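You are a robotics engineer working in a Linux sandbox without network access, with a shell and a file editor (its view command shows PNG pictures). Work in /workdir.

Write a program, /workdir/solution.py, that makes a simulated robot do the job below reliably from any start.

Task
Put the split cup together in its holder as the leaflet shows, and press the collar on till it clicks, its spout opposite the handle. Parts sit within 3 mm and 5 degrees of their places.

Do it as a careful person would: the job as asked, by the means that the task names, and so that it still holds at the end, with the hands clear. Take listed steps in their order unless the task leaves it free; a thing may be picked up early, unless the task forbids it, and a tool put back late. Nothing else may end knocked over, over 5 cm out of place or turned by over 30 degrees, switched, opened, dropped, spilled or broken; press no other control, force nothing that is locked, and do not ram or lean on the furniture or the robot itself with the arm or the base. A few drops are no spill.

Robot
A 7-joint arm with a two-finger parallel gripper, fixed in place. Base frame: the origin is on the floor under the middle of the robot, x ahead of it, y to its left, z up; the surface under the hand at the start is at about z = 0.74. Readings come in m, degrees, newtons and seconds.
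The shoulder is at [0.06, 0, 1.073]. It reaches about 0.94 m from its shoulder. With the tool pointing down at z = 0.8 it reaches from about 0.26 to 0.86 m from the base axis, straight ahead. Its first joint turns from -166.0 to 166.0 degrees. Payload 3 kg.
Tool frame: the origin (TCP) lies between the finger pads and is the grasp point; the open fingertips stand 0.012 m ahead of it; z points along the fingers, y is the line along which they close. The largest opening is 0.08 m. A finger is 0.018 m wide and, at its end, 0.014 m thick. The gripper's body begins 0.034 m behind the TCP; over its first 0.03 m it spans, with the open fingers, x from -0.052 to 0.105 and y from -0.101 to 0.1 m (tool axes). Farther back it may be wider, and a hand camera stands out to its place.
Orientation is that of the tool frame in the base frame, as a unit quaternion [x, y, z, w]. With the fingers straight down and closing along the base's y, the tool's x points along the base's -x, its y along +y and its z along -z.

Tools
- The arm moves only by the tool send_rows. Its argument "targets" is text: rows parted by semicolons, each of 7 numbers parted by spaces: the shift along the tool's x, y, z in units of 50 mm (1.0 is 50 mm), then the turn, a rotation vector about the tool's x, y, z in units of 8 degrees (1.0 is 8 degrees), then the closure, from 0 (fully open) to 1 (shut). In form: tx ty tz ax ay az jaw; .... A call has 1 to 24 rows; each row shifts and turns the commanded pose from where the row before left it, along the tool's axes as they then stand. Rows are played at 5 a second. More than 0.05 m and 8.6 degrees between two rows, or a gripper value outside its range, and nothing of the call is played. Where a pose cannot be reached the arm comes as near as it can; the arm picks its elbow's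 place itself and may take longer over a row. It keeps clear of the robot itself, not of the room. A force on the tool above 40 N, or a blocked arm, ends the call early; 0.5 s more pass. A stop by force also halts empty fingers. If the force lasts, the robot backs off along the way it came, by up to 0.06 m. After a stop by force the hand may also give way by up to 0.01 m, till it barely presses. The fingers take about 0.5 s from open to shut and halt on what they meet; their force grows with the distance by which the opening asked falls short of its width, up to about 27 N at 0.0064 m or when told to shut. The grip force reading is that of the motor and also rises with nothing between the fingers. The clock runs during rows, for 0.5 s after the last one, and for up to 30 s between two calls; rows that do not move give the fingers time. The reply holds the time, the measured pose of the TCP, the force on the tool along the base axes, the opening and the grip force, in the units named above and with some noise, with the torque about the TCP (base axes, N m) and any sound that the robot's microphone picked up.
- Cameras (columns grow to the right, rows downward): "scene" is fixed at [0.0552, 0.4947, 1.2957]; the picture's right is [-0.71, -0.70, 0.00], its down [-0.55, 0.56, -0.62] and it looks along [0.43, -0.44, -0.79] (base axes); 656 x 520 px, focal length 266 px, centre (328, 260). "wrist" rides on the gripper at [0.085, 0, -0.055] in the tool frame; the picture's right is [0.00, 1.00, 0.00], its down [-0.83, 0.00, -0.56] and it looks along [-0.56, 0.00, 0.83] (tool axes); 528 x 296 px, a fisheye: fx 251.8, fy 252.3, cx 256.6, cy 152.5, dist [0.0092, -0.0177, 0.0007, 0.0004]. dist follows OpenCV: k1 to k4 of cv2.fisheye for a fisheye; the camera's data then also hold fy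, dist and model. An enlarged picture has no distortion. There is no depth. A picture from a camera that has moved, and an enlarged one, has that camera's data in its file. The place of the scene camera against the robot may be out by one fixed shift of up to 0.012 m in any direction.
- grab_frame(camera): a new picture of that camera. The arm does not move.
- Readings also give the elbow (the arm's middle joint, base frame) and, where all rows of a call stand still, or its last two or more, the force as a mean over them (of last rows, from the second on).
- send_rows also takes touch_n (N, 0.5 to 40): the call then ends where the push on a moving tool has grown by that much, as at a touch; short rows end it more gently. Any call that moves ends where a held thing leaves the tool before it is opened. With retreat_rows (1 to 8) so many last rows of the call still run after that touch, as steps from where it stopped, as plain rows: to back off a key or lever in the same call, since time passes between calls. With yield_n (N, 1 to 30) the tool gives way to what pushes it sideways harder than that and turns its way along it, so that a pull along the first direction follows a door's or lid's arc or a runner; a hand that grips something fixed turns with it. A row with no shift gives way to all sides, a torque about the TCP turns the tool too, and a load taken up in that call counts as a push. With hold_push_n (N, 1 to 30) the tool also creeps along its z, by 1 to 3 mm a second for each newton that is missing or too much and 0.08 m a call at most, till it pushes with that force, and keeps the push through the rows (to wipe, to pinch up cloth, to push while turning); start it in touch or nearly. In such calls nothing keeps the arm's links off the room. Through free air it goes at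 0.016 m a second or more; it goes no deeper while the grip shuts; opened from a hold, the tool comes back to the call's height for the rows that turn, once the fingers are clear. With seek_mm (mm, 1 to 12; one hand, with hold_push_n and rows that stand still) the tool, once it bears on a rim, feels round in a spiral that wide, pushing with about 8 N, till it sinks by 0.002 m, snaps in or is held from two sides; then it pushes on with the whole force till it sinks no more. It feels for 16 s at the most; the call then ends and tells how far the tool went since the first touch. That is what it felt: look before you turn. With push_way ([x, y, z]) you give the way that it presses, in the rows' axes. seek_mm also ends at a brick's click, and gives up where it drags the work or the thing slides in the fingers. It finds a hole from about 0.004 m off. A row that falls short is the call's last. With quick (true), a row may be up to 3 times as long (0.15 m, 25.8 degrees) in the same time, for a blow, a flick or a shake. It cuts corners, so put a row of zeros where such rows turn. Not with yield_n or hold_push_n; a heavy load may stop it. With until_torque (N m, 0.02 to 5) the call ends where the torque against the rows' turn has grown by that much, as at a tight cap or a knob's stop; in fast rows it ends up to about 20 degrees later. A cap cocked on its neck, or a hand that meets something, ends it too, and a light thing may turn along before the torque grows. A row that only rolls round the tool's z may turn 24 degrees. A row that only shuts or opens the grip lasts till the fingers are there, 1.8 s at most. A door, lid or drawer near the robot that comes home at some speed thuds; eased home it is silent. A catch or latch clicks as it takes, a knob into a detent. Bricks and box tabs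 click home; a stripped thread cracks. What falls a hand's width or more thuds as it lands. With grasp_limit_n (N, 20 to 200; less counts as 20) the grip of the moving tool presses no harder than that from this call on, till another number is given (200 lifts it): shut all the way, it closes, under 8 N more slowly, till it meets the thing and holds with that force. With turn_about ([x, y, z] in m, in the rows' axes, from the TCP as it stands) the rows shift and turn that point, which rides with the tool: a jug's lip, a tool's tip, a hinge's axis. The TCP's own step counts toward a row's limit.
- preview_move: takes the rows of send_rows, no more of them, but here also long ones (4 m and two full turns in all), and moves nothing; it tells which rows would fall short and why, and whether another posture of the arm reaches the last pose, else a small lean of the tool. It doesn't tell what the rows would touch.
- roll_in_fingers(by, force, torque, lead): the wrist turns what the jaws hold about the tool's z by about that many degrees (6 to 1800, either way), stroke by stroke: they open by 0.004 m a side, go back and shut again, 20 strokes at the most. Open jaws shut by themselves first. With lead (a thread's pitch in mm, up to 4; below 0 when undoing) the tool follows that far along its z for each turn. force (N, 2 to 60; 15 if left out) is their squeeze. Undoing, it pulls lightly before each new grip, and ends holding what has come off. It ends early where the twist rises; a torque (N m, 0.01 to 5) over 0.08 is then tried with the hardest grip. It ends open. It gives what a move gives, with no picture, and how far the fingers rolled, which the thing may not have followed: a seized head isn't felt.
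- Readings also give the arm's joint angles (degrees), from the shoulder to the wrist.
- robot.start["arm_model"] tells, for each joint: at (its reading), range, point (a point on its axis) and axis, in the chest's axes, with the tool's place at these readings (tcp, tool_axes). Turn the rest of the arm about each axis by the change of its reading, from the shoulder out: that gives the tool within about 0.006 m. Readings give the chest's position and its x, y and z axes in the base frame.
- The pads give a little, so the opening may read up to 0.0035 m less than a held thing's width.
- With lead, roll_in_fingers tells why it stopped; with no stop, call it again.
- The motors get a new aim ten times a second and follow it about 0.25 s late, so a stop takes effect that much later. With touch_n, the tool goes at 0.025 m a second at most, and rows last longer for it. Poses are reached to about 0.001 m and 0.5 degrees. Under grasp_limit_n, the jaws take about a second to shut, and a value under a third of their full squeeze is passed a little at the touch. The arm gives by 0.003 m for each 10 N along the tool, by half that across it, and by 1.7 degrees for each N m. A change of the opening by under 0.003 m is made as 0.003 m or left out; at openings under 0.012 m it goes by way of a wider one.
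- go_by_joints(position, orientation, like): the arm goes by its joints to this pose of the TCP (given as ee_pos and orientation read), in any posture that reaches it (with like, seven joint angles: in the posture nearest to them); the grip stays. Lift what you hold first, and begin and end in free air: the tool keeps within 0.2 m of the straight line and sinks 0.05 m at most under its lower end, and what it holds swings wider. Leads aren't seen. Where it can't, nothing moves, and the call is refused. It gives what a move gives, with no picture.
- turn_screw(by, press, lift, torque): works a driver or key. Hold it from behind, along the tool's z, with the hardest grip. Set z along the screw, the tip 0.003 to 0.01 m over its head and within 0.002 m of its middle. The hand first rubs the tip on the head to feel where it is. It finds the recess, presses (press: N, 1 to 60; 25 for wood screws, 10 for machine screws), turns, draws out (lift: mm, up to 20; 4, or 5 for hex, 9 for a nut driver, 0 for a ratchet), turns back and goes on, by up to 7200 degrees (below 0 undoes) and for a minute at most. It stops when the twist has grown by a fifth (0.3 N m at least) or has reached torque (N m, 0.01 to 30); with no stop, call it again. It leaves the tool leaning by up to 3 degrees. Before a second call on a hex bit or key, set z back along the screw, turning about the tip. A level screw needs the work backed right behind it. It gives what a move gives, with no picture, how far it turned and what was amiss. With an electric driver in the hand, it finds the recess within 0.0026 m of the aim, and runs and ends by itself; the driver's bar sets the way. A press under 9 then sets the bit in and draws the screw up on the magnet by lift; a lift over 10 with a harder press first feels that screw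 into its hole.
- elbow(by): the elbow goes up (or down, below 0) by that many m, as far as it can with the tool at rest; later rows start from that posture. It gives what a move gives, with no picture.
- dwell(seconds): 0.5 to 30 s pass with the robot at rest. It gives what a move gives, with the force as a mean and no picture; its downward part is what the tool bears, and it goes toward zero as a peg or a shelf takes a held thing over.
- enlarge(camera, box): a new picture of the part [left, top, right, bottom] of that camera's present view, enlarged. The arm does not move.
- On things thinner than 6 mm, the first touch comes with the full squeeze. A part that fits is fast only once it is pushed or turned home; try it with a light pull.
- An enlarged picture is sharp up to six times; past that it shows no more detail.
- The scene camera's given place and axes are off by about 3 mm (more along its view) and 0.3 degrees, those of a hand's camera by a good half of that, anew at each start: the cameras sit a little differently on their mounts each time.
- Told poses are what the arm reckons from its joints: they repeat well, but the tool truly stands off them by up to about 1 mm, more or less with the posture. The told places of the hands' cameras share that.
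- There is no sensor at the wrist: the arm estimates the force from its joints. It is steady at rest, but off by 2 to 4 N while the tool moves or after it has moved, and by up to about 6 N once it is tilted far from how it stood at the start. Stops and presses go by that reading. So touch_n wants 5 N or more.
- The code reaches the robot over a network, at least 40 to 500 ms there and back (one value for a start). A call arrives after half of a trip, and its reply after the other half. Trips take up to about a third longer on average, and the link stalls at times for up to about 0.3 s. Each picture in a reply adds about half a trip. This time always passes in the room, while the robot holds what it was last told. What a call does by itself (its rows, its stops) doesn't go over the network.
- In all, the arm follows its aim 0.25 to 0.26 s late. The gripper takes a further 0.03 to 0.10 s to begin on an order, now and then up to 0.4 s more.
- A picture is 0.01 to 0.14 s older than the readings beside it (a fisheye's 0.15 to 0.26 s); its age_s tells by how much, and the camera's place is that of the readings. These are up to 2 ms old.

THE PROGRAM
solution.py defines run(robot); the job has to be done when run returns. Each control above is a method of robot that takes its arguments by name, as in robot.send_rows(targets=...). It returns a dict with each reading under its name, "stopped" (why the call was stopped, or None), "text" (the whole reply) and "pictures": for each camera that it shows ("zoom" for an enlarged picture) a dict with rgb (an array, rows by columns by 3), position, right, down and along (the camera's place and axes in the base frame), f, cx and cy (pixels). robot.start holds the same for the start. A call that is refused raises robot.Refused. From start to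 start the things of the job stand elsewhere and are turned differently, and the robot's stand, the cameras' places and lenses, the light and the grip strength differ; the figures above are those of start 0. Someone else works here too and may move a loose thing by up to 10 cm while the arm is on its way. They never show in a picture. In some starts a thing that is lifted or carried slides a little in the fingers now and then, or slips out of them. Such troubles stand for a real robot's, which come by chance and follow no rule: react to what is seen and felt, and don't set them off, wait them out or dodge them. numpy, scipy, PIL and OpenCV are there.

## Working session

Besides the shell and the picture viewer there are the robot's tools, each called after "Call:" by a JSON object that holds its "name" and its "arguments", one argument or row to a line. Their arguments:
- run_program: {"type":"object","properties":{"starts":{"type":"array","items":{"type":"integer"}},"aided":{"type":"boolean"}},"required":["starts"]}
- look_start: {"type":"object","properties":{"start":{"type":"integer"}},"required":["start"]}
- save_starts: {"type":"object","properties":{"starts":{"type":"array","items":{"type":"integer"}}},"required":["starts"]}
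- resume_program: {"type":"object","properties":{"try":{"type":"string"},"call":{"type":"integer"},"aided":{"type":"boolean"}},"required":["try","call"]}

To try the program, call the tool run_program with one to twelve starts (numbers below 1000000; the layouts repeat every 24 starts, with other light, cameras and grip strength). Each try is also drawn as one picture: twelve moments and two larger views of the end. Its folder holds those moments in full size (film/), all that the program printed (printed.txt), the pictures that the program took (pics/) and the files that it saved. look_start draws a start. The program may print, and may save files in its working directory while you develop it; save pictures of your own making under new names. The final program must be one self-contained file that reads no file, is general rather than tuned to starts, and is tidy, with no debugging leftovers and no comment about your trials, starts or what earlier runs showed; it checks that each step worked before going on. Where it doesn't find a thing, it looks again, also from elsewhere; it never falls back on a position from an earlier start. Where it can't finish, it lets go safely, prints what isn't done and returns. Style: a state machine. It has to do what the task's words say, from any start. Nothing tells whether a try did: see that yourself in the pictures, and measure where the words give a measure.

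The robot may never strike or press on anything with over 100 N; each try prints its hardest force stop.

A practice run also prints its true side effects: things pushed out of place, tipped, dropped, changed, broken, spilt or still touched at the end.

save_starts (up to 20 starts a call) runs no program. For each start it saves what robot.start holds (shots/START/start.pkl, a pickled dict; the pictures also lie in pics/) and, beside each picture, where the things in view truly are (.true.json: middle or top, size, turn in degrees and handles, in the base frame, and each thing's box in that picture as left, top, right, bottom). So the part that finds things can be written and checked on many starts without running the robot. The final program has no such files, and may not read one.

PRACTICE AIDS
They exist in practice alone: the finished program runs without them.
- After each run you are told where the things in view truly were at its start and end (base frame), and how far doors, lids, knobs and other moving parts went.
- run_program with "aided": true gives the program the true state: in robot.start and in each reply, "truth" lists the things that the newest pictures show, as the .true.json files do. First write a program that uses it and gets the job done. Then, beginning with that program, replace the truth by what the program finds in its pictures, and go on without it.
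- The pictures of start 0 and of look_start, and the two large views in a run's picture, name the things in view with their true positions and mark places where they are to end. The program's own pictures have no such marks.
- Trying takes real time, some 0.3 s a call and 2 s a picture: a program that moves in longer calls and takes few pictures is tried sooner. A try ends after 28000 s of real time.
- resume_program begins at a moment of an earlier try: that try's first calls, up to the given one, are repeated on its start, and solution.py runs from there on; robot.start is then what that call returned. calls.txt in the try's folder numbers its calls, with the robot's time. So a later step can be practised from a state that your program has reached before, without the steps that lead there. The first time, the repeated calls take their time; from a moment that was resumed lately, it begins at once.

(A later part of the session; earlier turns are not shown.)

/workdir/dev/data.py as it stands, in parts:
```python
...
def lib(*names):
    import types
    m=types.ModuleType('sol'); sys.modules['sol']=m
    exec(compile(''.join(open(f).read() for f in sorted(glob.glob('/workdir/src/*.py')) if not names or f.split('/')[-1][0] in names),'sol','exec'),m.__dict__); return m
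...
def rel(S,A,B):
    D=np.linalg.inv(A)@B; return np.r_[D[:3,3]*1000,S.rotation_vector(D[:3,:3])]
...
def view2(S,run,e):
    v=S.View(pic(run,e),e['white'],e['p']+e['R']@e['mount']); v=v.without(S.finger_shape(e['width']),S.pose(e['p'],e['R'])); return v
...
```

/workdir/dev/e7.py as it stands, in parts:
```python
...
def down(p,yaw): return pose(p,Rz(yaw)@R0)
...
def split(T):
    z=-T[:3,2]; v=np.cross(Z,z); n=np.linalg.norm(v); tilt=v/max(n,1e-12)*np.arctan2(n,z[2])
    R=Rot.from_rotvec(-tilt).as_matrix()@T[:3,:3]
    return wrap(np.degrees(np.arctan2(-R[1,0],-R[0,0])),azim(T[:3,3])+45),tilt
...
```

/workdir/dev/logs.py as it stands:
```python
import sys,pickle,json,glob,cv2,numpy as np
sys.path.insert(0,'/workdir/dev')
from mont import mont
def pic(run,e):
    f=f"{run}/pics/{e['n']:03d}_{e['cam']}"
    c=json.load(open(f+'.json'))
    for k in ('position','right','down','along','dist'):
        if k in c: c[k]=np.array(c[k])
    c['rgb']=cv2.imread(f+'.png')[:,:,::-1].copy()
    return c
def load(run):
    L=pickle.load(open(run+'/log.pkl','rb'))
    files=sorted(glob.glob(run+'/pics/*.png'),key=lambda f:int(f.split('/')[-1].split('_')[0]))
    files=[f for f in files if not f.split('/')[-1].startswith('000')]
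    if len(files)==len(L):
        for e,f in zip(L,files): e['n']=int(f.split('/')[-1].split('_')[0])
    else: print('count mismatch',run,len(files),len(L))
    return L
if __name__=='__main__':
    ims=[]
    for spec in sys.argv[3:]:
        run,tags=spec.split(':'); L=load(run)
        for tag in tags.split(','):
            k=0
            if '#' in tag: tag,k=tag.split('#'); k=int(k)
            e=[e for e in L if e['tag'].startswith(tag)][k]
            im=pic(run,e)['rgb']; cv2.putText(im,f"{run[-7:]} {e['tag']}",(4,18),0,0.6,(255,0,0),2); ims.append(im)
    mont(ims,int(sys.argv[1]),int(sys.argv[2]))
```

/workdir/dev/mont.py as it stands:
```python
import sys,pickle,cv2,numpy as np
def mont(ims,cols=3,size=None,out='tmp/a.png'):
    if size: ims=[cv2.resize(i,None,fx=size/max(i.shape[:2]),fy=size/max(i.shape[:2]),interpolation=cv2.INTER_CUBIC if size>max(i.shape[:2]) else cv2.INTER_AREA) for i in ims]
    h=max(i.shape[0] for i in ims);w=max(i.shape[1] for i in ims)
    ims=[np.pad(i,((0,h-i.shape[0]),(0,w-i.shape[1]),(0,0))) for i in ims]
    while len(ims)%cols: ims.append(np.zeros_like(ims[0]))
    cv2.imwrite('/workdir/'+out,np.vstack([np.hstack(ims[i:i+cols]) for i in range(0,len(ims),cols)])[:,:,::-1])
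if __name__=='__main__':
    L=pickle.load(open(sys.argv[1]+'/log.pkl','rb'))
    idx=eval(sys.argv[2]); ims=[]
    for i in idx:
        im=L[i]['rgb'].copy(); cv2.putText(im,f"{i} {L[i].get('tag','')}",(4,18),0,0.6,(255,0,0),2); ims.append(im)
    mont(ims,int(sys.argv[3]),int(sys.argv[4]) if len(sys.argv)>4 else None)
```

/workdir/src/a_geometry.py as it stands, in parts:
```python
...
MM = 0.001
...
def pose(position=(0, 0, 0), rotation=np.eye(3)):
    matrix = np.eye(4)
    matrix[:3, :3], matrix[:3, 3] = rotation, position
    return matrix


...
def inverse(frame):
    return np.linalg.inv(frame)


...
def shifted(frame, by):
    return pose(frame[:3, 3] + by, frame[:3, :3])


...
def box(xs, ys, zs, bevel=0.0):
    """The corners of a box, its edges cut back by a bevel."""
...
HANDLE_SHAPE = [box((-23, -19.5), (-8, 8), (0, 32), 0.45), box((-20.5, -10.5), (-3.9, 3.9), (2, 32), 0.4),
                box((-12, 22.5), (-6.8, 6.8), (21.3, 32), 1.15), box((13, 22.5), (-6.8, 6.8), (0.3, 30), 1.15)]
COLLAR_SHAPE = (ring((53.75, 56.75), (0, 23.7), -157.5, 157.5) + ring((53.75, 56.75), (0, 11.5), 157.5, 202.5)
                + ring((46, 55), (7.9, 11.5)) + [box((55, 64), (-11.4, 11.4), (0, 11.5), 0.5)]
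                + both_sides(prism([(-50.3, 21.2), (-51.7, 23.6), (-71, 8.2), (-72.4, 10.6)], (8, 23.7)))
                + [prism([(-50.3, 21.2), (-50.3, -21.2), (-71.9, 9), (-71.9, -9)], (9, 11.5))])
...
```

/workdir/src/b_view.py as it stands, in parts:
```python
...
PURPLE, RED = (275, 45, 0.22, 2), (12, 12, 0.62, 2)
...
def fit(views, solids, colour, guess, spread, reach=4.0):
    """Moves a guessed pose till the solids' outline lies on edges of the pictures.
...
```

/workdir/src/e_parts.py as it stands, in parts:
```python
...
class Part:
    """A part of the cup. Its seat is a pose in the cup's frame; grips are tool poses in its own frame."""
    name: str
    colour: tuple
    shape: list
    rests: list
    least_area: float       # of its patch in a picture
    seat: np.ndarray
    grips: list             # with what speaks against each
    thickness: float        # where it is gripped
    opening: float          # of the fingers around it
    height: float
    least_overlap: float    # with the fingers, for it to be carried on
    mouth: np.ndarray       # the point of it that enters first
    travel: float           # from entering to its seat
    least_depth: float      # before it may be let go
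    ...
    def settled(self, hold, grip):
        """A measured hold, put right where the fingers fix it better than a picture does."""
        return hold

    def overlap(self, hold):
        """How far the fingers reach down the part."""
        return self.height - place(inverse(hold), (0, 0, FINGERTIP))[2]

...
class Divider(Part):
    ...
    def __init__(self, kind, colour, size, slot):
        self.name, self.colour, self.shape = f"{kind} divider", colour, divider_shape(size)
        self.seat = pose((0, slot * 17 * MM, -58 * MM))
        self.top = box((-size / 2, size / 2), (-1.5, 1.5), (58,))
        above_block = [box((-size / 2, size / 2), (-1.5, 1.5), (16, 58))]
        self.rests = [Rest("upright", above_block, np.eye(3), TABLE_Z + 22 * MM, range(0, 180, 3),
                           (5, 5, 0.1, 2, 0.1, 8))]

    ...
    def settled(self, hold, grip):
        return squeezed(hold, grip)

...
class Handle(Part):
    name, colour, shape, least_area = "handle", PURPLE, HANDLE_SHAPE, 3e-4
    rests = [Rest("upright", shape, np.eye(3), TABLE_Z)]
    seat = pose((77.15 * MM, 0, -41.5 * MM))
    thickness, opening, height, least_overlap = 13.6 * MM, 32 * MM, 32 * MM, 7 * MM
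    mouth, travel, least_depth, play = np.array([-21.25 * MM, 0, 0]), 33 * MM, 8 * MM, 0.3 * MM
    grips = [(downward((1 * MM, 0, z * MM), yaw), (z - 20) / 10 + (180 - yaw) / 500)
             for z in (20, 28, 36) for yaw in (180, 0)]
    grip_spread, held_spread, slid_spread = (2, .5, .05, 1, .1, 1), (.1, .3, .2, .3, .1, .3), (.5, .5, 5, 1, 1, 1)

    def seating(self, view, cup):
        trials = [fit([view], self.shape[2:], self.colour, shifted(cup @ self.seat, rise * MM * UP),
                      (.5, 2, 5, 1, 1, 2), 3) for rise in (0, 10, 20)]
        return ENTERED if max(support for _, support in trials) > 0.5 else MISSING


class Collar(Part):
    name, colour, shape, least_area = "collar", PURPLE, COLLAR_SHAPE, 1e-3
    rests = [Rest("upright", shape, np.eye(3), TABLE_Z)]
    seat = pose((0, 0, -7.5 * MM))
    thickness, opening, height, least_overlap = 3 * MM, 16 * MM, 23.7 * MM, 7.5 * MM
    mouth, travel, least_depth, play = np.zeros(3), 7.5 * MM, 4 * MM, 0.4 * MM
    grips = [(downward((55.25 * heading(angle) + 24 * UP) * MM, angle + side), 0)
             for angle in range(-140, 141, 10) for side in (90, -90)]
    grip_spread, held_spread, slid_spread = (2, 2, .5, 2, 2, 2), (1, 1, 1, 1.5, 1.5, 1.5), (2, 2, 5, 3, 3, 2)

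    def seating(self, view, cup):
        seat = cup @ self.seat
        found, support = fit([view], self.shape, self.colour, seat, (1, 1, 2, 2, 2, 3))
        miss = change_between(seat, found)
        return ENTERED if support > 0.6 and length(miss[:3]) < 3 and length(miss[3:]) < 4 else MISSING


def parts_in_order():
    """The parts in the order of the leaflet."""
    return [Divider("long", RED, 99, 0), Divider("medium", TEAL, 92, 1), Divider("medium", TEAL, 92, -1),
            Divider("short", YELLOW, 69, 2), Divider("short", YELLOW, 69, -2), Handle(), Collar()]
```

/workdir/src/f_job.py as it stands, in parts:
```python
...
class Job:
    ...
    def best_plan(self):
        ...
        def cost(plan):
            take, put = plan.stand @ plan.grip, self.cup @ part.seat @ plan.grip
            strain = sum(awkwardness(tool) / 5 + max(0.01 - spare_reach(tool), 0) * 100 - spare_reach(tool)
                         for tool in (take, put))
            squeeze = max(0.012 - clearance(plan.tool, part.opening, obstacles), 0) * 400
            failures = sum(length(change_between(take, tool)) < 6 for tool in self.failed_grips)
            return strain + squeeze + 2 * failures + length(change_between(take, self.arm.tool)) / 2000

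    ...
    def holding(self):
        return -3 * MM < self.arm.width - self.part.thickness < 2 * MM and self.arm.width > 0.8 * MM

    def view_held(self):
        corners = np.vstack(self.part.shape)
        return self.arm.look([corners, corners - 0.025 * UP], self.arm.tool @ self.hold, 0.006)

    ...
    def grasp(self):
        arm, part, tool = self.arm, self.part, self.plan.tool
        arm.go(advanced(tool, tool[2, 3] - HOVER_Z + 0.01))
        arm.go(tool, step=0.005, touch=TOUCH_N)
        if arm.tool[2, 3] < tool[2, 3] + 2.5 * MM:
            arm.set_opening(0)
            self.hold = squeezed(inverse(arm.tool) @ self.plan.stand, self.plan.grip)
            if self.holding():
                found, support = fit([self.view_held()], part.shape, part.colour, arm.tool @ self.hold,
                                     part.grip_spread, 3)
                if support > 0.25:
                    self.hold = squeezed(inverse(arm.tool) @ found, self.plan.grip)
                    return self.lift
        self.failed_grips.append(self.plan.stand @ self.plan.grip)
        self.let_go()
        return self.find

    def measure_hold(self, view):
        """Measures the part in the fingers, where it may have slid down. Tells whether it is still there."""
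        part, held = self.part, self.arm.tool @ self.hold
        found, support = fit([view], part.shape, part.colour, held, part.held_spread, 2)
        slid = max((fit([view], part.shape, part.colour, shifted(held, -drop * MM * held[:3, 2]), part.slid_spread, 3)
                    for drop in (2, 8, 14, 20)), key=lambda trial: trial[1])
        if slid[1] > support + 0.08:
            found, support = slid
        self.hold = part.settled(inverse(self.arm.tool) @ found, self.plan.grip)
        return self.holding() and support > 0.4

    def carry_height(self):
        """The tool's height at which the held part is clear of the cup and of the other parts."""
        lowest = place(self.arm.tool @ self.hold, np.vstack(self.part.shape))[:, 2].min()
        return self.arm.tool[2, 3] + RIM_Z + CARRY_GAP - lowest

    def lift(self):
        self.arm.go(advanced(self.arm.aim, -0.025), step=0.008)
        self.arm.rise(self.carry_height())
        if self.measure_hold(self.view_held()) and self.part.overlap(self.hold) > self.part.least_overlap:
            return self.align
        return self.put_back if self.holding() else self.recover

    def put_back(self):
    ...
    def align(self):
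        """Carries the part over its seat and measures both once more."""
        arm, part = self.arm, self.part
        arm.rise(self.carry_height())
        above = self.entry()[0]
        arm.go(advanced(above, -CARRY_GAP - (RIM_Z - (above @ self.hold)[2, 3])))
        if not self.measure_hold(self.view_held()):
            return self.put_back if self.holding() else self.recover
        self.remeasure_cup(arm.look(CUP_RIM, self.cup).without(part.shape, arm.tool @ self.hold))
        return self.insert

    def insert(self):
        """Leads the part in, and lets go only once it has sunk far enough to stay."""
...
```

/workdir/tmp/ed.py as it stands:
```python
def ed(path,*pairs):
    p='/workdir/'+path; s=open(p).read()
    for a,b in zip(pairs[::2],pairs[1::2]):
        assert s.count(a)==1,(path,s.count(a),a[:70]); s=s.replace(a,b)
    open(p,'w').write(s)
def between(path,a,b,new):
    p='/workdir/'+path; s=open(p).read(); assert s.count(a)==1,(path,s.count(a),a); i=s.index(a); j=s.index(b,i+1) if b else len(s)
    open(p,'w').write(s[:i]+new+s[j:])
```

Call:
{"name": "run_program", "arguments": {
  "starts": [43,100,101,102,103,104,105,106,107,108,109,110]
}}

```text
start 43: the program ran to its end; ended at 406 s after 242 calls; force stops 0; side effects: none; picture: runs/025_start43/film.png
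truly, at the start (base frame, m): short divider middle [0.435, 0.555, 0.775], turned -34.0 degrees; medium divider middle [0.382, 0.475, 0.775], turned -34.0 degrees; long divider middle [0.452, 0.582, 0.775], turned -34.0 degrees; medium divider middle [0.417, 0.528, 0.775], turned -34.0 degrees; short divider middle [0.399, 0.502, 0.775], turned -34.0 degrees; slide-in handle middle [0.528, 0.128, 0.756], turned -60.0 degrees; spout collar middle [0.672, 0.242, 0.752], turned 77.0 degrees; split cup body middle [0.528, 0.373, 0.777], turned -45.0 degrees
truly, at the end (base frame, m): short divider middle [0.548, 0.401, 0.779], turned 136.0 degrees; medium divider middle [0.537, 0.389, 0.779], turned 136.0 degrees; long divider middle [0.525, 0.377, 0.779], turned 136.0 degrees; medium divider middle [0.513, 0.365, 0.779], turned 136.0 degrees; short divider middle [0.501, 0.352, 0.779], turned 136.0 degrees; slide-in handle middle [0.58, 0.323, 0.782], turned -44.0 degrees; spout collar middle [0.522, 0.379, 0.812], turned -44.0 degrees; split cup body middle [0.528, 0.374, 0.777], turned -44.0 degrees; slotted block middle [0.416, 0.527, 0.751], turned -33.0 degrees; split cup leaflet middle [0.71, 0.588, 0.873], turned -38.0 degrees
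Done: the dividers and the handle are in their seats, and the collar has clicked. END t406 calls 242

start 100: the program ran to its end; ended at 353 s after 208 calls; force stops 0; side effects: none; picture: runs/025_start100/film.png
truly, at the start (base frame, m): short divider middle [0.025, 0.758, 0.775], turned 1.0 degrees; medium divider middle [0.026, 0.662, 0.775], turned 1.0 degrees; long divider middle [0.024, 0.79, 0.775], turned 1.0 degrees; medium divider middle [0.025, 0.726, 0.775], turned 1.0 degrees; short divider middle [0.025, 0.694, 0.775], turned 1.0 degrees; slide-in handle middle [0.106, 0.517, 0.756], turned -70.0 degrees; spout collar middle [0.227, 0.536, 0.752], turned -2.0 degrees; pouring strainer middle [-0.195, 0.527, 0.757], turned 0.0 degrees; slotted block middle [0.025, 0.726, 0.751], turned 1.0 degrees; split cup body middle [0.209, 0.687, 0.777], turned 0.0 degrees
truly, at the end (base frame, m): short divider middle [0.206, 0.654, 0.779], turned -179.0 degrees; medium divider middle [0.205, 0.704, 0.779], turned -179.0 degrees; long divider middle [0.205, 0.688, 0.779], turned 1.0 degrees; medium divider middle [0.205, 0.67, 0.779], turned -179.0 degrees; short divider middle [0.206, 0.721, 0.779], turned -179.0 degrees; slide-in handle middle [0.282, 0.689, 0.782], turned 1.0 degrees; spout collar middle [0.201, 0.688, 0.812], turned 0.0 degrees; split cup body middle [0.209, 0.688, 0.777], turned 1.0 degrees; slotted block middle [0.025, 0.73, 0.751], turned 1.0 degrees; split cup leaflet middle [0.19, 0.962, 0.873], turned 8.0 degrees
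Done: the dividers and the handle are in their seats, and the collar has clicked. END t353 calls 208

start 101: the program ran to its end; ended at 359 s after 224 calls; force stops 0; side effects: none; picture: runs/025_start101/film.png
truly, at the start (base frame, m): short divider middle [0.003, 0.524, 0.775], turned 0.0 degrees; medium divider middle [0.003, 0.428, 0.775], turned 0.0 degrees; long divider middle [0.004, 0.556, 0.775], turned 0.0 degrees; medium divider middle [0.003, 0.492, 0.775], turned 0.0 degrees; short divider middle [0.003, 0.46, 0.775], turned 0.0 degrees; slide-in handle middle [0.198, 0.479, 0.756], turned 177.0 degrees; spout collar middle [0.36, 0.595, 0.752], turned 44.0 degrees; split cup body middle [0.159, 0.587, 0.777], turned 0.0 degrees
truly, at the end (base frame, m): short divider middle [0.155, 0.621, 0.779], turned -179.0 degrees; medium divider middle [0.155, 0.604, 0.779], turned 1.0 degrees; long divider middle [0.155, 0.587, 0.779], turned -179.0 degrees; medium divider middle [0.156, 0.57, 0.779], turned -180.0 degrees; short divider middle [0.155, 0.554, 0.779], turned 1.0 degrees; slide-in handle middle [0.232, 0.588, 0.782], turned 1.0 degrees; spout collar middle [0.151, 0.587, 0.812], turned 1.0 degrees; split cup body middle [0.159, 0.587, 0.777], turned 1.0 degrees; slotted block middle [0.003, 0.494, 0.751], turned 0.0 degrees; split cup leaflet middle [0.158, 0.872, 0.873], turned -9.0 degrees
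Done: the dividers and the handle are in their seats, and the collar has clicked. END t359 calls 224

start 102: the program ran to its end; ended at 376 s after 211 calls; force stops 0; side effects: none; picture: runs/025_start102/film.png
truly, at the start (base frame, m): short divider middle [0.499, 0.544, 0.775], turned -38.0 degrees; medium divider middle [0.439, 0.469, 0.775], turned -38.0 degrees; long divider middle [0.519, 0.569, 0.775], turned -38.0 degrees; medium divider middle [0.479, 0.519, 0.775], turned -38.0 degrees; short divider middle [0.459, 0.494, 0.775], turned -38.0 degrees; slide-in handle middle [0.738, 0.199, 0.756], turned -117.0 degrees; spout collar middle [0.801, 0.319, 0.752], turned -158.0 degrees; slotted block middle [0.479, 0.519, 0.751], turned -38.0 degrees; pouring strainer middle [0.27, 0.617, 0.757], turned -45.0 degrees; split cup body middle [0.669, 0.444, 0.777], turned -45.0 degrees
truly, at the end (base frame, m): short divider middle [0.643, 0.423, 0.779], turned 136.0 degrees; medium divider middle [0.678, 0.459, 0.779], turned 136.0 degrees; long divider middle [0.666, 0.447, 0.779], turned 136.0 degrees; medium divider middle [0.654, 0.435, 0.779], turned 136.0 degrees; short divider middle [0.69, 0.471, 0.779], turned 136.0 degrees; slide-in handle middle [0.721, 0.394, 0.782], turned -44.0 degrees; spout collar middle [0.663, 0.45, 0.812], turned -44.0 degrees; split cup body middle [0.669, 0.444, 0.777], turned -44.0 degrees; slotted block middle [0.48, 0.52, 0.751], turned -38.0 degrees; split cup leaflet middle [0.867, 0.635, 0.873], turned -45.0 degrees
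Done: the dividers and the handle are in their seats, and the collar has clicked. END t376 calls 211

start 103: the program ran to its end; ended at 266 s after 185 calls; force stops 0; side effects: none; picture: runs/025_start103/film.png
truly, at the start (base frame, m): short divider middle [0.466, 0.462, 0.775], turned -80.0 degrees; medium divider middle [0.372, 0.445, 0.775], turned -80.0 degrees; long divider middle [0.498, 0.468, 0.775], turned -80.0 degrees; medium divider middle [0.435, 0.457, 0.775], turned -80.0 degrees; short divider middle [0.403, 0.451, 0.775], turned -80.0 degrees; slide-in handle middle [0.42, 0.151, 0.756], turned -106.0 degrees; spout collar middle [0.587, 0.122, 0.752], turned 61.0 degrees; drip tray middle [0.253, 0.599, 0.747], turned -45.0 degrees; slotted block middle [0.435, 0.457, 0.751], turned -80.0 degrees; pouring strainer middle [0.129, 0.475, 0.757], turned -45.0 degrees; split cup body middle [0.528, 0.302, 0.777], turned -45.0 degrees; canvas leaflet middle [0.372, 0.852, 0.873], turned -45.0 degrees; small white canvas middle [0.023, 0.68, 0.748], turned -45.0 degrees
truly, at the end (base frame, m): short divider middle [0.501, 0.281, 0.779], turned -44.0 degrees; medium divider middle [0.537, 0.318, 0.779], turned -44.0 degrees; long divider middle [0.525, 0.306, 0.779], turned -44.0 degrees; medium divider middle [0.513, 0.294, 0.779], turned -44.0 degrees; short divider middle [0.548, 0.33, 0.779], turned -44.0 degrees; slide-in handle middle [0.58, 0.252, 0.782], turned -44.0 degrees; spout collar middle [0.522, 0.309, 0.812], turned -44.0 degrees; split cup body middle [0.528, 0.303, 0.777], turned -44.0 degrees; slotted block middle [0.436, 0.457, 0.751], turned -80.0 degrees; split cup leaflet middle [0.713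, 0.511, 0.873], turned -54.0 degrees
Done: the dividers and the handle are in their seats, and the collar has clicked. END t266 calls 185

start 104: the program ran to its end; ended at 336 s after 227 calls; force stops 0; side effects: none; picture: runs/025_start104/film.png
truly, at the start (base frame, m): short divider middle [-0.009, 0.803, 0.775], turned -4.0 degrees; medium divider middle [-0.017, 0.707, 0.775], turned -4.0 degrees; long divider middle [-0.007, 0.835, 0.775], turned -4.0 degrees; medium divider middle [-0.012, 0.771, 0.775], turned -4.0 degrees; short divider middle [-0.014, 0.739, 0.775], turned -4.0 degrees; slide-in handle middle [0.35, 0.597, 0.756], turned -129.0 degrees; spout collar middle [0.34, 0.723, 0.752], turned -3.0 degrees; split cup body middle [0.159, 0.737, 0.777], turned 0.0 degrees
truly, at the end (base frame, m): short divider middle [0.154, 0.771, 0.779], turned 1.0 degrees; medium divider middle [0.154, 0.755, 0.779], turned 1.0 degrees; long divider middle [0.154, 0.738, 0.779], turned 1.0 degrees; medium divider middle [0.154, 0.72, 0.779], turned 1.0 degrees; short divider middle [0.154, 0.704, 0.779], turned 1.0 degrees; slide-in handle middle [0.231, 0.739, 0.782], turned 1.0 degrees; spout collar middle [0.15, 0.737, 0.812], turned 0.0 degrees; split cup body middle [0.159, 0.737, 0.777], turned 1.0 degrees; slotted block middle [-0.01, 0.784, 0.751], turned -5.0 degrees; split cup leaflet middle [0.13, 1.007, 0.873], turned 1.0 degrees
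Done: the dividers and the handle are in their seats, and the collar has clicked. END t336 calls 227

start 105: the program ran to its end; ended at 281 s after 194 calls; force stops 0; side effects: none; picture: runs/025_start105/film.png
truly, at the start (base frame, m): short divider middle [0.549, 0.559, 0.775], turned -80.0 degrees; medium divider middle [0.454, 0.542, 0.775], turned -80.0 degrees; long divider middle [0.58, 0.564, 0.775], turned -80.0 degrees; medium divider middle [0.517, 0.553, 0.775], turned -80.0 degrees; short divider middle [0.486, 0.548, 0.775], turned -80.0 degrees; slide-in handle middle [0.495, 0.366, 0.756], turned 91.0 degrees; spout collar middle [0.663, 0.202, 0.752], turned -26.0 degrees; pouring strainer middle [0.235, 0.581, 0.757], turned -45.0 degrees; slotted block middle [0.517, 0.553, 0.751], turned -80.0 degrees; drip tray middle [0.359, 0.705, 0.747], turned -45.0 degrees
truly, at the end (base frame, m): short divider middle [0.608, 0.387, 0.779], turned -45.0 degrees; medium divider middle [0.643, 0.424, 0.779], turned -45.0 degrees; long divider middle [0.631, 0.412, 0.779], turned -45.0 degrees; medium divider middle [0.619, 0.401, 0.779], turned -45.0 degrees; short divider middle [0.656, 0.435, 0.779], turned -45.0 degrees; slide-in handle middle [0.686, 0.357, 0.782], turned -45.0 degrees; spout collar middle [0.628, 0.414, 0.812], turned -45.0 degrees; split cup body middle [0.634, 0.409, 0.777], turned -45.0 degrees; slotted block middle [0.518, 0.553, 0.751], turned -80.0 degrees; split cup leaflet middle [0.83, 0.575, 0.873], turned -35.0 degrees
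Done: the dividers and the handle are in their seats, and the collar has clicked. END t281 calls 194

start 106: the program ran to its end; ended at 338 s after 224 calls; force stops 0; side effects: none; picture: runs/025_start106/film.png
truly, at the start (base frame, m): short divider middle [0.092, 0.677, 0.775], turned 3.0 degrees; medium divider middle [0.096, 0.581, 0.775], turned 3.0 degrees; long divider middle [0.09, 0.708, 0.775], turned 3.0 degrees; medium divider middle [0.093, 0.645, 0.775], turned 3.0 degrees; short divider middle [0.095, 0.613, 0.775], turned 3.0 degrees; slide-in handle middle [0.405, 0.606, 0.756], turned -99.0 degrees; spout collar middle [0.437, 0.707, 0.752], turned 180.0 degrees; pouring strainer middle [-0.145, 0.577, 0.757], turned 0.0 degrees; slotted block middle [0.093, 0.645, 0.751], turned 3.0 degrees
truly, at the end (base frame, m): short divider middle [0.255, 0.703, 0.779], turned -180.0 degrees; medium divider middle [0.256, 0.754, 0.779], turned 180.0 degrees; long divider middle [0.255, 0.737, 0.779], turned 180.0 degrees; medium divider middle [0.255, 0.721, 0.779], turned 180.0 degrees; short divider middle [0.255, 0.771, 0.779], turned -180.0 degrees; slide-in handle middle [0.332, 0.737, 0.782], turned 0.0 degrees; spout collar middle [0.251, 0.737, 0.812], turned -1.0 degrees; split cup body middle [0.259, 0.737, 0.777], turned 0.0 degrees; split cup leaflet middle [0.226, 0.955, 0.873], turned 12.0 degrees; slotted block middle [0.093, 0.644, 0.751], turned 3.0 degrees
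Done: the dividers and the handle are in their seats, and the collar has clicked. END t338 calls 224

start 107: the program ran to its end; ended at 311 s after 197 calls; force stops 0; side effects: none; picture: runs/025_start107/film.png
truly, at the start (base frame, m): short divider middle [0.345, 0.526, 0.775], turned -10.0 degrees; medium divider middle [0.329, 0.431, 0.775], turned -10.0 degrees; long divider middle [0.351, 0.557, 0.775], turned -10.0 degrees; medium divider middle [0.34, 0.494, 0.775], turned -10.0 degrees; short divider middle [0.335, 0.463, 0.775], turned -10.0 degrees; slide-in handle middle [0.571, 0.271, 0.756], turned -83.0 degrees; spout collar middle [0.688, 0.353, 0.752], turned 135.0 degrees; split cup body middle [0.528, 0.444, 0.777], turned -45.0 degrees; slotted block middle [0.34, 0.494, 0.751], turned -10.0 degrees
truly, at the end (base frame, m): short divider middle [0.501, 0.423, 0.779], turned 136.0 degrees; medium divider middle [0.538, 0.459, 0.779], turned 136.0 degrees; long divider middle [0.525, 0.447, 0.779], turned 136.0 degrees; medium divider middle [0.514, 0.435, 0.779], turned 136.0 degrees; short divider middle [0.549, 0.471, 0.779], turned 136.0 degrees; slide-in handle middle [0.581, 0.394, 0.782], turned -44.0 degrees; spout collar middle [0.522, 0.45, 0.812], turned -43.0 degrees; split cup body middle [0.528, 0.444, 0.777], turned -44.0 degrees; slotted block middle [0.34, 0.495, 0.751], turned -9.0 degrees; split cup leaflet middle [0.75, 0.63, 0.873], turned -55.0 degrees
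Done: the dividers and the handle are in their seats, and the collar has clicked. END t311 calls 197

start 108: the program ran to its end; ended at 351 s after 211 calls; force stops 0; side effects: none; picture: runs/025_start108/film.png
truly, at the start (base frame, m): short divider middle [0.118, 0.65, 0.775], turned 2.0 degrees; medium divider middle [0.121, 0.554, 0.775], turned 2.0 degrees; long divider middle [0.117, 0.682, 0.775], turned 2.0 degrees; medium divider middle [0.119, 0.618, 0.775], turned 2.0 degrees; short divider middle [0.12, 0.586, 0.775], turned 2.0 degrees; slide-in handle middle [0.286, 0.488, 0.756], turned 20.0 degrees; spout collar middle [0.442, 0.605, 0.752], turned -4.0 degrees; split cup body middle [0.259, 0.637, 0.777], turned 0.0 degrees
truly, at the end (base frame, m): short divider middle [0.255, 0.671, 0.779], turned -180.0 degrees; medium divider middle [0.255, 0.654, 0.779], turned -180.0 degrees; long divider middle [0.255, 0.637, 0.779], turned -180.0 degrees; medium divider middle [0.255, 0.621, 0.779], turned -179.0 degrees; short divider middle [0.255, 0.603, 0.779], turned -180.0 degrees; slide-in handle middle [0.332, 0.638, 0.782], turned 0.0 degrees; spout collar middle [0.251, 0.638, 0.812], turned 0.0 degrees; split cup body middle [0.259, 0.638, 0.777], turned 0.0 degrees; slotted block middle [0.119, 0.618, 0.751], turned 2.0 degrees; split cup leaflet middle [0.225, 0.908, 0.873], turned 13.0 degrees
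Done: the dividers and the handle are in their seats, and the collar has clicked. END t351 calls 211

start 109: the program ran to its end; ended at 297 s after 206 calls; force stops 0; side effects: none; picture: runs/025_start109/film.png
truly, at the start (base frame, m): short divider middle [0.046, 0.707, 0.775], turned -35.0 degrees; medium divider middle [-0.009, 0.629, 0.775], turned -35.0 degrees; long divider middle [0.064, 0.734, 0.775], turned -35.0 degrees; medium divider middle [0.027, 0.681, 0.775], turned -35.0 degrees; short divider middle [0.009, 0.655, 0.775], turned -35.0 degrees; slide-in handle middle [0.373, 0.599, 0.756], turned 9.0 degrees; spout collar middle [0.38, 0.712, 0.752], turned -2.0 degrees; slotted block middle [0.027, 0.681, 0.751], turned -35.0 degrees; pouring strainer middle [-0.195, 0.577, 0.757], turned 0.0 degrees
truly, at the end (base frame, m): short divider middle [0.205, 0.772, 0.779], turned 0.0 degrees; medium divider middle [0.204, 0.754, 0.779], turned 0.0 degrees; long divider middle [0.205, 0.737, 0.779], turned 1.0 degrees; medium divider middle [0.205, 0.721, 0.779], turned 1.0 degrees; short divider middle [0.205, 0.703, 0.779], turned 1.0 degrees; slide-in handle middle [0.282, 0.738, 0.782], turned 0.0 degrees; spout collar middle [0.201, 0.737, 0.812], turned 0.0 degrees; split cup body middle [0.209, 0.738, 0.777], turned 0.0 degrees; slotted block middle [0.027, 0.681, 0.751], turned -35.0 degrees; split cup leaflet middle [0.163, 0.996, 0.873], turned 5.0 degrees
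Done: the dividers and the handle are in their seats, and the collar has clicked. END t297 calls 206

start 110: the program ran to its end; ended at 299 s after 203 calls; force stops 0; side effects: none; picture: runs/025_start110/film.png
truly, at the start (base frame, m): short divider middle [0.413, 0.507, 0.775], turned -35.0 degrees; medium divider middle [0.359, 0.428, 0.775], turned -35.0 degrees; long divider middle [0.431, 0.533, 0.775], turned -35.0 degrees; medium divider middle [0.395, 0.481, 0.775], turned -35.0 degrees; short divider middle [0.377, 0.454, 0.775], turned -35.0 degrees; slide-in handle middle [0.341, 0.304, 0.756], turned -21.0 degrees; spout collar middle [0.614, 0.206, 0.752], turned 178.0 degrees; split cup body middle [0.528, 0.373, 0.777], turned -45.0 degrees
truly, at the end (base frame, m): short divider middle [0.549, 0.401, 0.779], turned 135.0 degrees; medium divider middle [0.538, 0.388, 0.779], turned 135.0 degrees; long divider middle [0.524, 0.376, 0.779], turned 135.0 degrees; medium divider middle [0.513, 0.365, 0.779], turned 135.0 degrees; short divider middle [0.501, 0.352, 0.779], turned 135.0 degrees; slide-in handle middle [0.579, 0.322, 0.782], turned -45.0 degrees; spout collar middle [0.522, 0.379, 0.812], turned -45.0 degrees; split cup body middle [0.528, 0.373, 0.777], turned -45.0 degrees; slotted block middle [0.395, 0.481, 0.751], turned -35.0 degrees; split cup leaflet middle [0.703, 0.573, 0.873], turned -50.0 degrees
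Done: the dividers and the handle are in their seats, and the collar has clicked. END t299 calls 203
```

```bash
cd /workdir; python3 dev/sum.py 025 12
```

```text
43 OK t406  lon:sG.faaglABfaglABfaglAI. | lon/lift#25 sup 0.50 | lon/align#28 sup 0.43 | lon/lift#45 sup 0.48 | lon/align#48 sup 0.43 | lon/lift#67 sup 0.46 | lon/align#70 sup 0.40
100 OK t353  lon:sG.fagfaglAI. sho:faaglAI.faglAI. | lon/grasp#20 touch [-0.5, 0.8, -5.3] [-0.1, 0.9, 1.4]
101 OK t359  han:faglBfaglAI. | han/lift#149 slid -4.6
102 OK t376  col:faaglAI.P.
103 OK t266 
104 OK t336  med:faaaafaglAI.faglAI. col:fagfaglAI.P. | lon/grasp#19 slid -2.6 | col/grasp#185 touch [0.8, -1.4, -11.6] [-0.1, 1.2, 0.6]
105 OK t281 
106 OK t338  han:faglBfaglAI. | han/lift#146 sup 0.39 | han/lift#164 slid -15.7
107 OK t311  han:faglAI.H.
108 OK t351  han:fagfaglAIAI. | han/insert#160 jam [-0.3, 0.3, 0.6]
109 OK t297  han:fagfaaglAI.
110 OK t299 
```

```bash
cd /workdir; grep -A14 -m1 "find medium" runs/025_start104/out.txt; grep -A12 -m1 "grasp handle" runs/025_start101/out.txt;  grep -A6 -m1 "grasp handle" runs/025_start106/out.txt; grep -A10 -m1 "insert handle" runs/025_start107/out.txt; python3 dev/logs.py 4 450 "runs/025_start43:lift long#0,align long#0" "runs/025_start104:find medium#0,approach medium#0,approach medium#1,approach medium#3" "runs/025_start101:grasp handle#0,lift handle#0" "runs/025_start106:grasp handle#0,lift handle#0" "runs/023_start34:grasp handle#0,lift handle#0"
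```

```text
find medium divider #40 t54
   sight upright [-14.0, 711.0, 783.0] -4.0 0.9
approach medium divider #42 t58
   sight upright [-15.0, 714.0, 775.0] -4.0 0.7
   grip [0.0, 0.0, 40.0] 180.0 lean 0.1
approach medium divider #44 t62
   sight upright [-15.0, 712.0, 775.0] 175.0 0.71
   grip [0.0, 0.0, 40.0] 180.0 lean 4.5
approach medium divider #47 t71
   sight upright [-16.0, 713.0, 775.0] -4.0 0.78
   grip [0.0, 0.0, 40.0] 180.0 lean 1.5
approach medium divider #50 t79
   sight upright [-12.0, 776.0, 775.0] 174.0 0.59
   grip [0.0, 0.0, 40.0] 180.0 lean 1.5
find medium divider #53 t87
grasp handle #145 t229
   hold [0.3, 0.0, -0.3, 0.0, -0.0, 0.0] w 0.0132 sup 0.99 ov 7.7
lift handle #149 t237
   hold [0.7, 0.1, -4.6, 0.0, -0.2, 0.1] w 0.013 sup 0.98 ov 3.4
put_back handle #152 t240
find handle #158 t252
   sight upright [199.0, 478.0, 756.0] 177.0 0.88
approach handle #161 t256
   sight upright [198.0, 478.0, 756.0] 178.0 0.97
   grip [1.0, 0.0, 36.0] 180.0 lean 0.1
grasp handle #163 t260
   hold [0.5, 0.0, 0.5, 0.0, -0.1, 0.0] w 0.0132 sup 0.85 ov 8.5
lift handle #167 t268
grasp handle #142 t212
   hold [0.5, 0.0, 1.2, 0.0, -0.0, 0.0] w 0.0132 sup 0.79 ov 25.2
lift handle #146 t221
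   hold [0.5, 0.1, 1.2, 0.1, -0.0, 0.2] w 0.0132 sup 0.39 ov 25.2
put_back handle #149 t224
find handle #155 t236
   sight upright [407.0, 607.0, 756.0] -100.0 0.82
insert handle #144 t220
   mouth [0.2, 0.4, 3.2]  [-0.0, 0.1, -0.1]
   mouth [-0.3, 0.0, 2.6]  [-0.0, 0.1, 0.3]
   mouth [0.3, 0.2, -30.3] touch [0.0, 0.3, -0.1]
inspect handle #152 t234
   cup [524.7, 447.2] -43.79 mount [-0.9, 0.6, -1.7]
push_home handle #155 t236
   touch [1.1, -0.2, -9.0] [0.0, 0.5, 1.5]
inspect handle #158 t244
   cup [524.9, 447.1] -43.2 mount [-0.9, 0.6, -1.7]
find collar #160 t245
```

View /workdir/tmp/a.png

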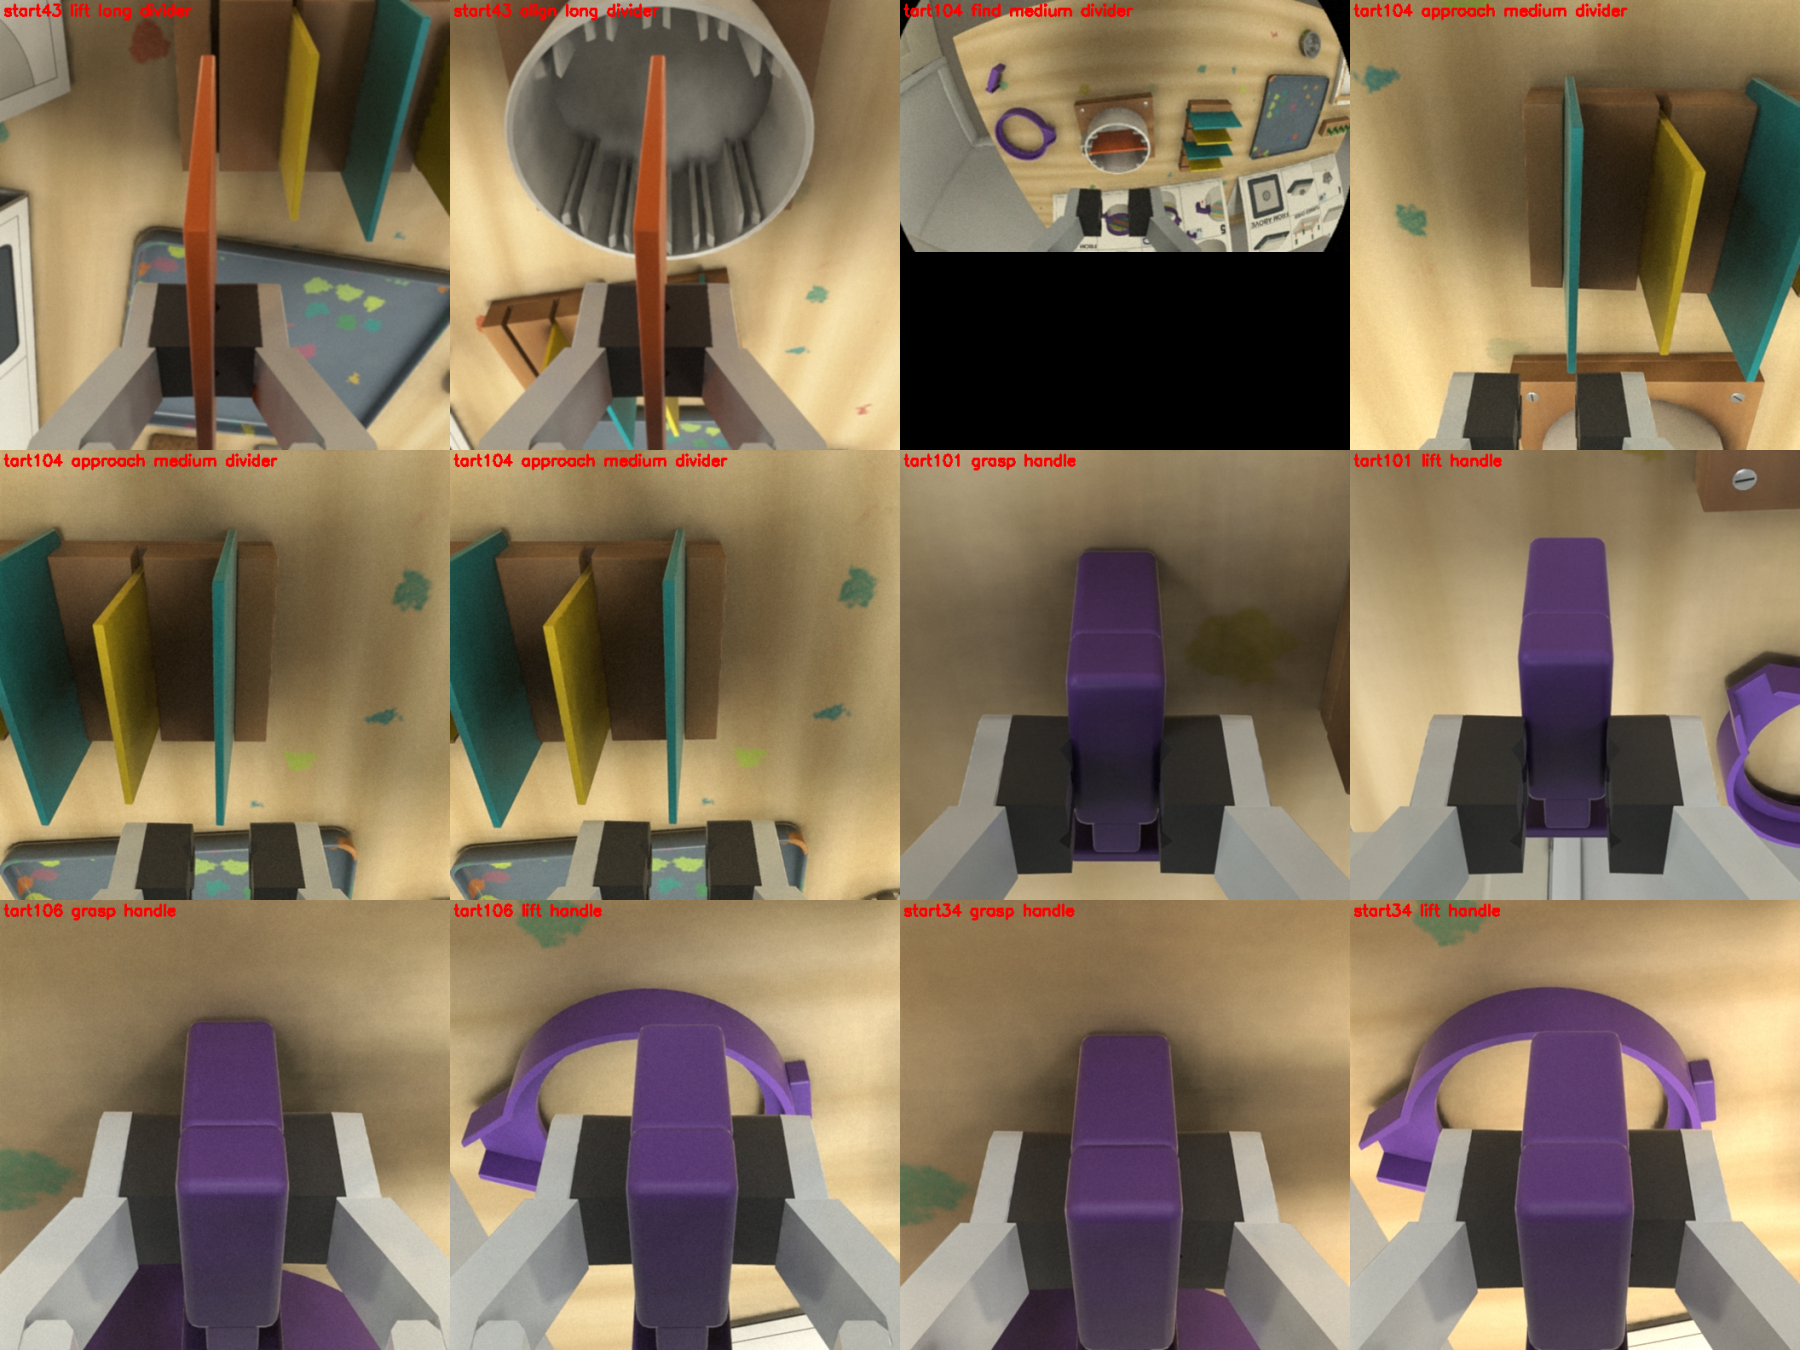

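```bash
cd /workdir; cat > tmp/p1.py <<'EOF'
import sys; sys.path.insert(0,'/workdir/tmp')
from ed import *
ed('src/e_parts.py','''    shape: list
    rests: list
''','''    shape: list
    held_shape: list        # what shows of it in its colour between the fingers
    rests: list
''','''        above_block = [box''','''        self.held_shape = [self.top, box((size / 2,), (-1.5, 1.5), (3, 58))]
        above_block = [box''','''(5, 5, 0.1, 2, 0.1, 8))]''','''(5, 5, 0.1, 0.3, 0.1, 8))]''',
'''    name, colour, shape, least_area = "handle", PURPLE, HANDLE_SHAPE, 3e-4
''','''    name, colour, least_area = "handle", PURPLE, 3e-4
    shape = held_shape = HANDLE_SHAPE
''','''    name, colour, shape, least_area = "collar", PURPLE, COLLAR_SHAPE, 1e-3
''','''    name, colour, least_area = "collar", PURPLE, 1e-3
    shape = held_shape = COLLAR_SHAPE
''')
between('src/f_job.py','    def measure_hold(self, view):','    def carry_height','''    def measure_hold(self):
        """Measures the part in the fingers, where it may have slid down. Tells whether it showed well."""
        part, held, view = self.part, self.arm.tool @ self.hold, self.view_held()
        found, support = fit([view], part.held_shape, part.colour, held, part.held_spread, 2)
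        slid = max((fit([view], part.held_shape, part.colour, shifted(held, -drop * MM * held[:3, 2]),
                        part.slid_spread, 3) for drop in (2, 8, 14, 20, 26)), key=lambda trial: trial[1])
        if slid[1] > support + 0.08:
            found, support = slid
        if support > 0.45:
            self.hold = part.settled(inverse(self.arm.tool) @ found, self.plan.grip)
        return support > 0.45

''')
ed('src/f_job.py','''        if self.measure_hold(self.view_held()) and self.part.overlap(self.hold) > self.part.least_overlap:
            return self.align
        return self.put_back if self.holding() else self.recover
''','''        self.measure_hold()
        if not self.holding():
            return self.recover
        return self.align if self.part.overlap(self.hold) > self.part.least_overlap else self.put_back
''','''        if not self.measure_hold(self.view_held()):
''','''        if not (self.measure_hold() and self.holding()):
''','fit([self.view_held()], part.shape,','fit([self.view_held()], part.held_shape,','self.arm.tool)) / 2000','self.arm.tool)) / 1000')
EOF
python3 tmp/p1.py; cat > tmp/s3.py <<'EOF'
import sys,glob; sys.path.insert(0,'dev')
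from data import *
S=lib()
P={p.name[:3]:p for p in S.parts_in_order()}
for run in sorted(glob.glob('runs/02[45]_*')):
    L=load(run); out=[]; last=None
    for i,e in enumerate(L):
        t=e['tag'].split()
        if t[0] in('lift','align') and t[-1]=='divider' and e['tag']!=last:
            p=P[t[1][:3]]; v=view2(S,run,e); held=S.pose(e['p'],e['R'])@e['hold']
            r=[]
            for sh in (p.shape,p.held_shape):
                f,s=S.fit([v],sh,p.colour,held,p.held_spread,2)
                sl=max((S.fit([v],sh,p.colour,S.shifted(held,-d*S.MM*held[:3,2]),p.slid_spread,3) for d in (2,8,14,20,26)),key=lambda t:t[1])
                if sl[1]>s+.08: f,s=sl
                r+=[s,rel(S,held,f)[2]]
            out.append(r)
        last=e['tag']
    o=np.array(out); print(run[-7:],'old sup min %.2f mean %.2f new min %.2f mean %.2f'%(o[:,0].min(),o[:,0].mean(),o[:,2].min(),o[:,2].mean()),'dz',(o[:,3]-o[:,1]).min().round(1),(o[:,3]-o[:,1]).max().round(1))
EOF
python3 tmp/s3.py
```

```text
start25 old sup min 0.65 mean 0.84 new min 0.51 mean 0.82 dz -0.0 0.0
start35 old sup min 0.79 mean 0.88 new min 0.79 mean 0.88 dz 0.0 0.0
start36 old sup min 0.64 mean 0.86 new min 0.64 mean 0.86 dz 0.0 0.0
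start38 old sup min 0.60 mean 0.85 new min 0.60 mean 0.85 dz 0.0 0.0
start40 old sup min 0.58 mean 0.81 new min 0.64 mean 0.82 dz -0.0 0.1
start41 old sup min 0.76 mean 0.86 new min 0.76 mean 0.86 dz 0.0 0.0
start42 old sup min 0.75 mean 0.89 new min 0.75 mean 0.89 dz 0.0 0.0
start43 old sup min 0.51 mean 0.65 new min 0.51 mean 0.71 dz -11.0 9.8
start44 old sup min 0.76 mean 0.92 new min 0.76 mean 0.92 dz 0.0 0.0
start45 old sup min 0.79 mean 0.87 new min 0.79 mean 0.87 dz 0.0 0.0
start46 old sup min 0.76 mean 0.87 new min 0.76 mean 0.87 dz 0.0 0.0
start47 old sup min 0.72 mean 0.88 new min 0.72 mean 0.88 dz 0.0 0.0
tart100 old sup min 0.59 mean 0.79 new min 0.65 mean 0.83 dz -0.3 0.0
tart101 old sup min 0.72 mean 0.87 new min 0.72 mean 0.87 dz 0.0 0.0
tart102 old sup min 0.68 mean 0.87 new min 0.68 mean 0.87 dz 0.0 0.0
tart103 old sup min 0.72 mean 0.84 new min 0.72 mean 0.83 dz -0.1 0.0
tart104 old sup min 0.71 mean 0.83 new min 0.66 mean 0.82 dz -0.1 0.0
tart105 old sup min 0.59 mean 0.84 new min 0.59 mean 0.84 dz 0.0 0.0
tart106 old sup min 0.72 mean 0.86 new min 0.72 mean 0.86 dz 0.0 0.0
tart107 old sup min 0.70 mean 0.88 new min 0.64 mean 0.87 dz -0.0 0.0
tart108 old sup min 0.72 mean 0.85 new min 0.72 mean 0.85 dz 0.0 0.0
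tart109 old sup min 0.70 mean 0.84 new min 0.70 mean 0.84 dz 0.0 0.0
tart110 old sup min 0.65 mean 0.86 new min 0.65 mean 0.86 dz 0.0 0.0
start43 old sup min 0.36 mean 0.58 new min 0.55 mean 0.73 dz -0.0 0.0
```

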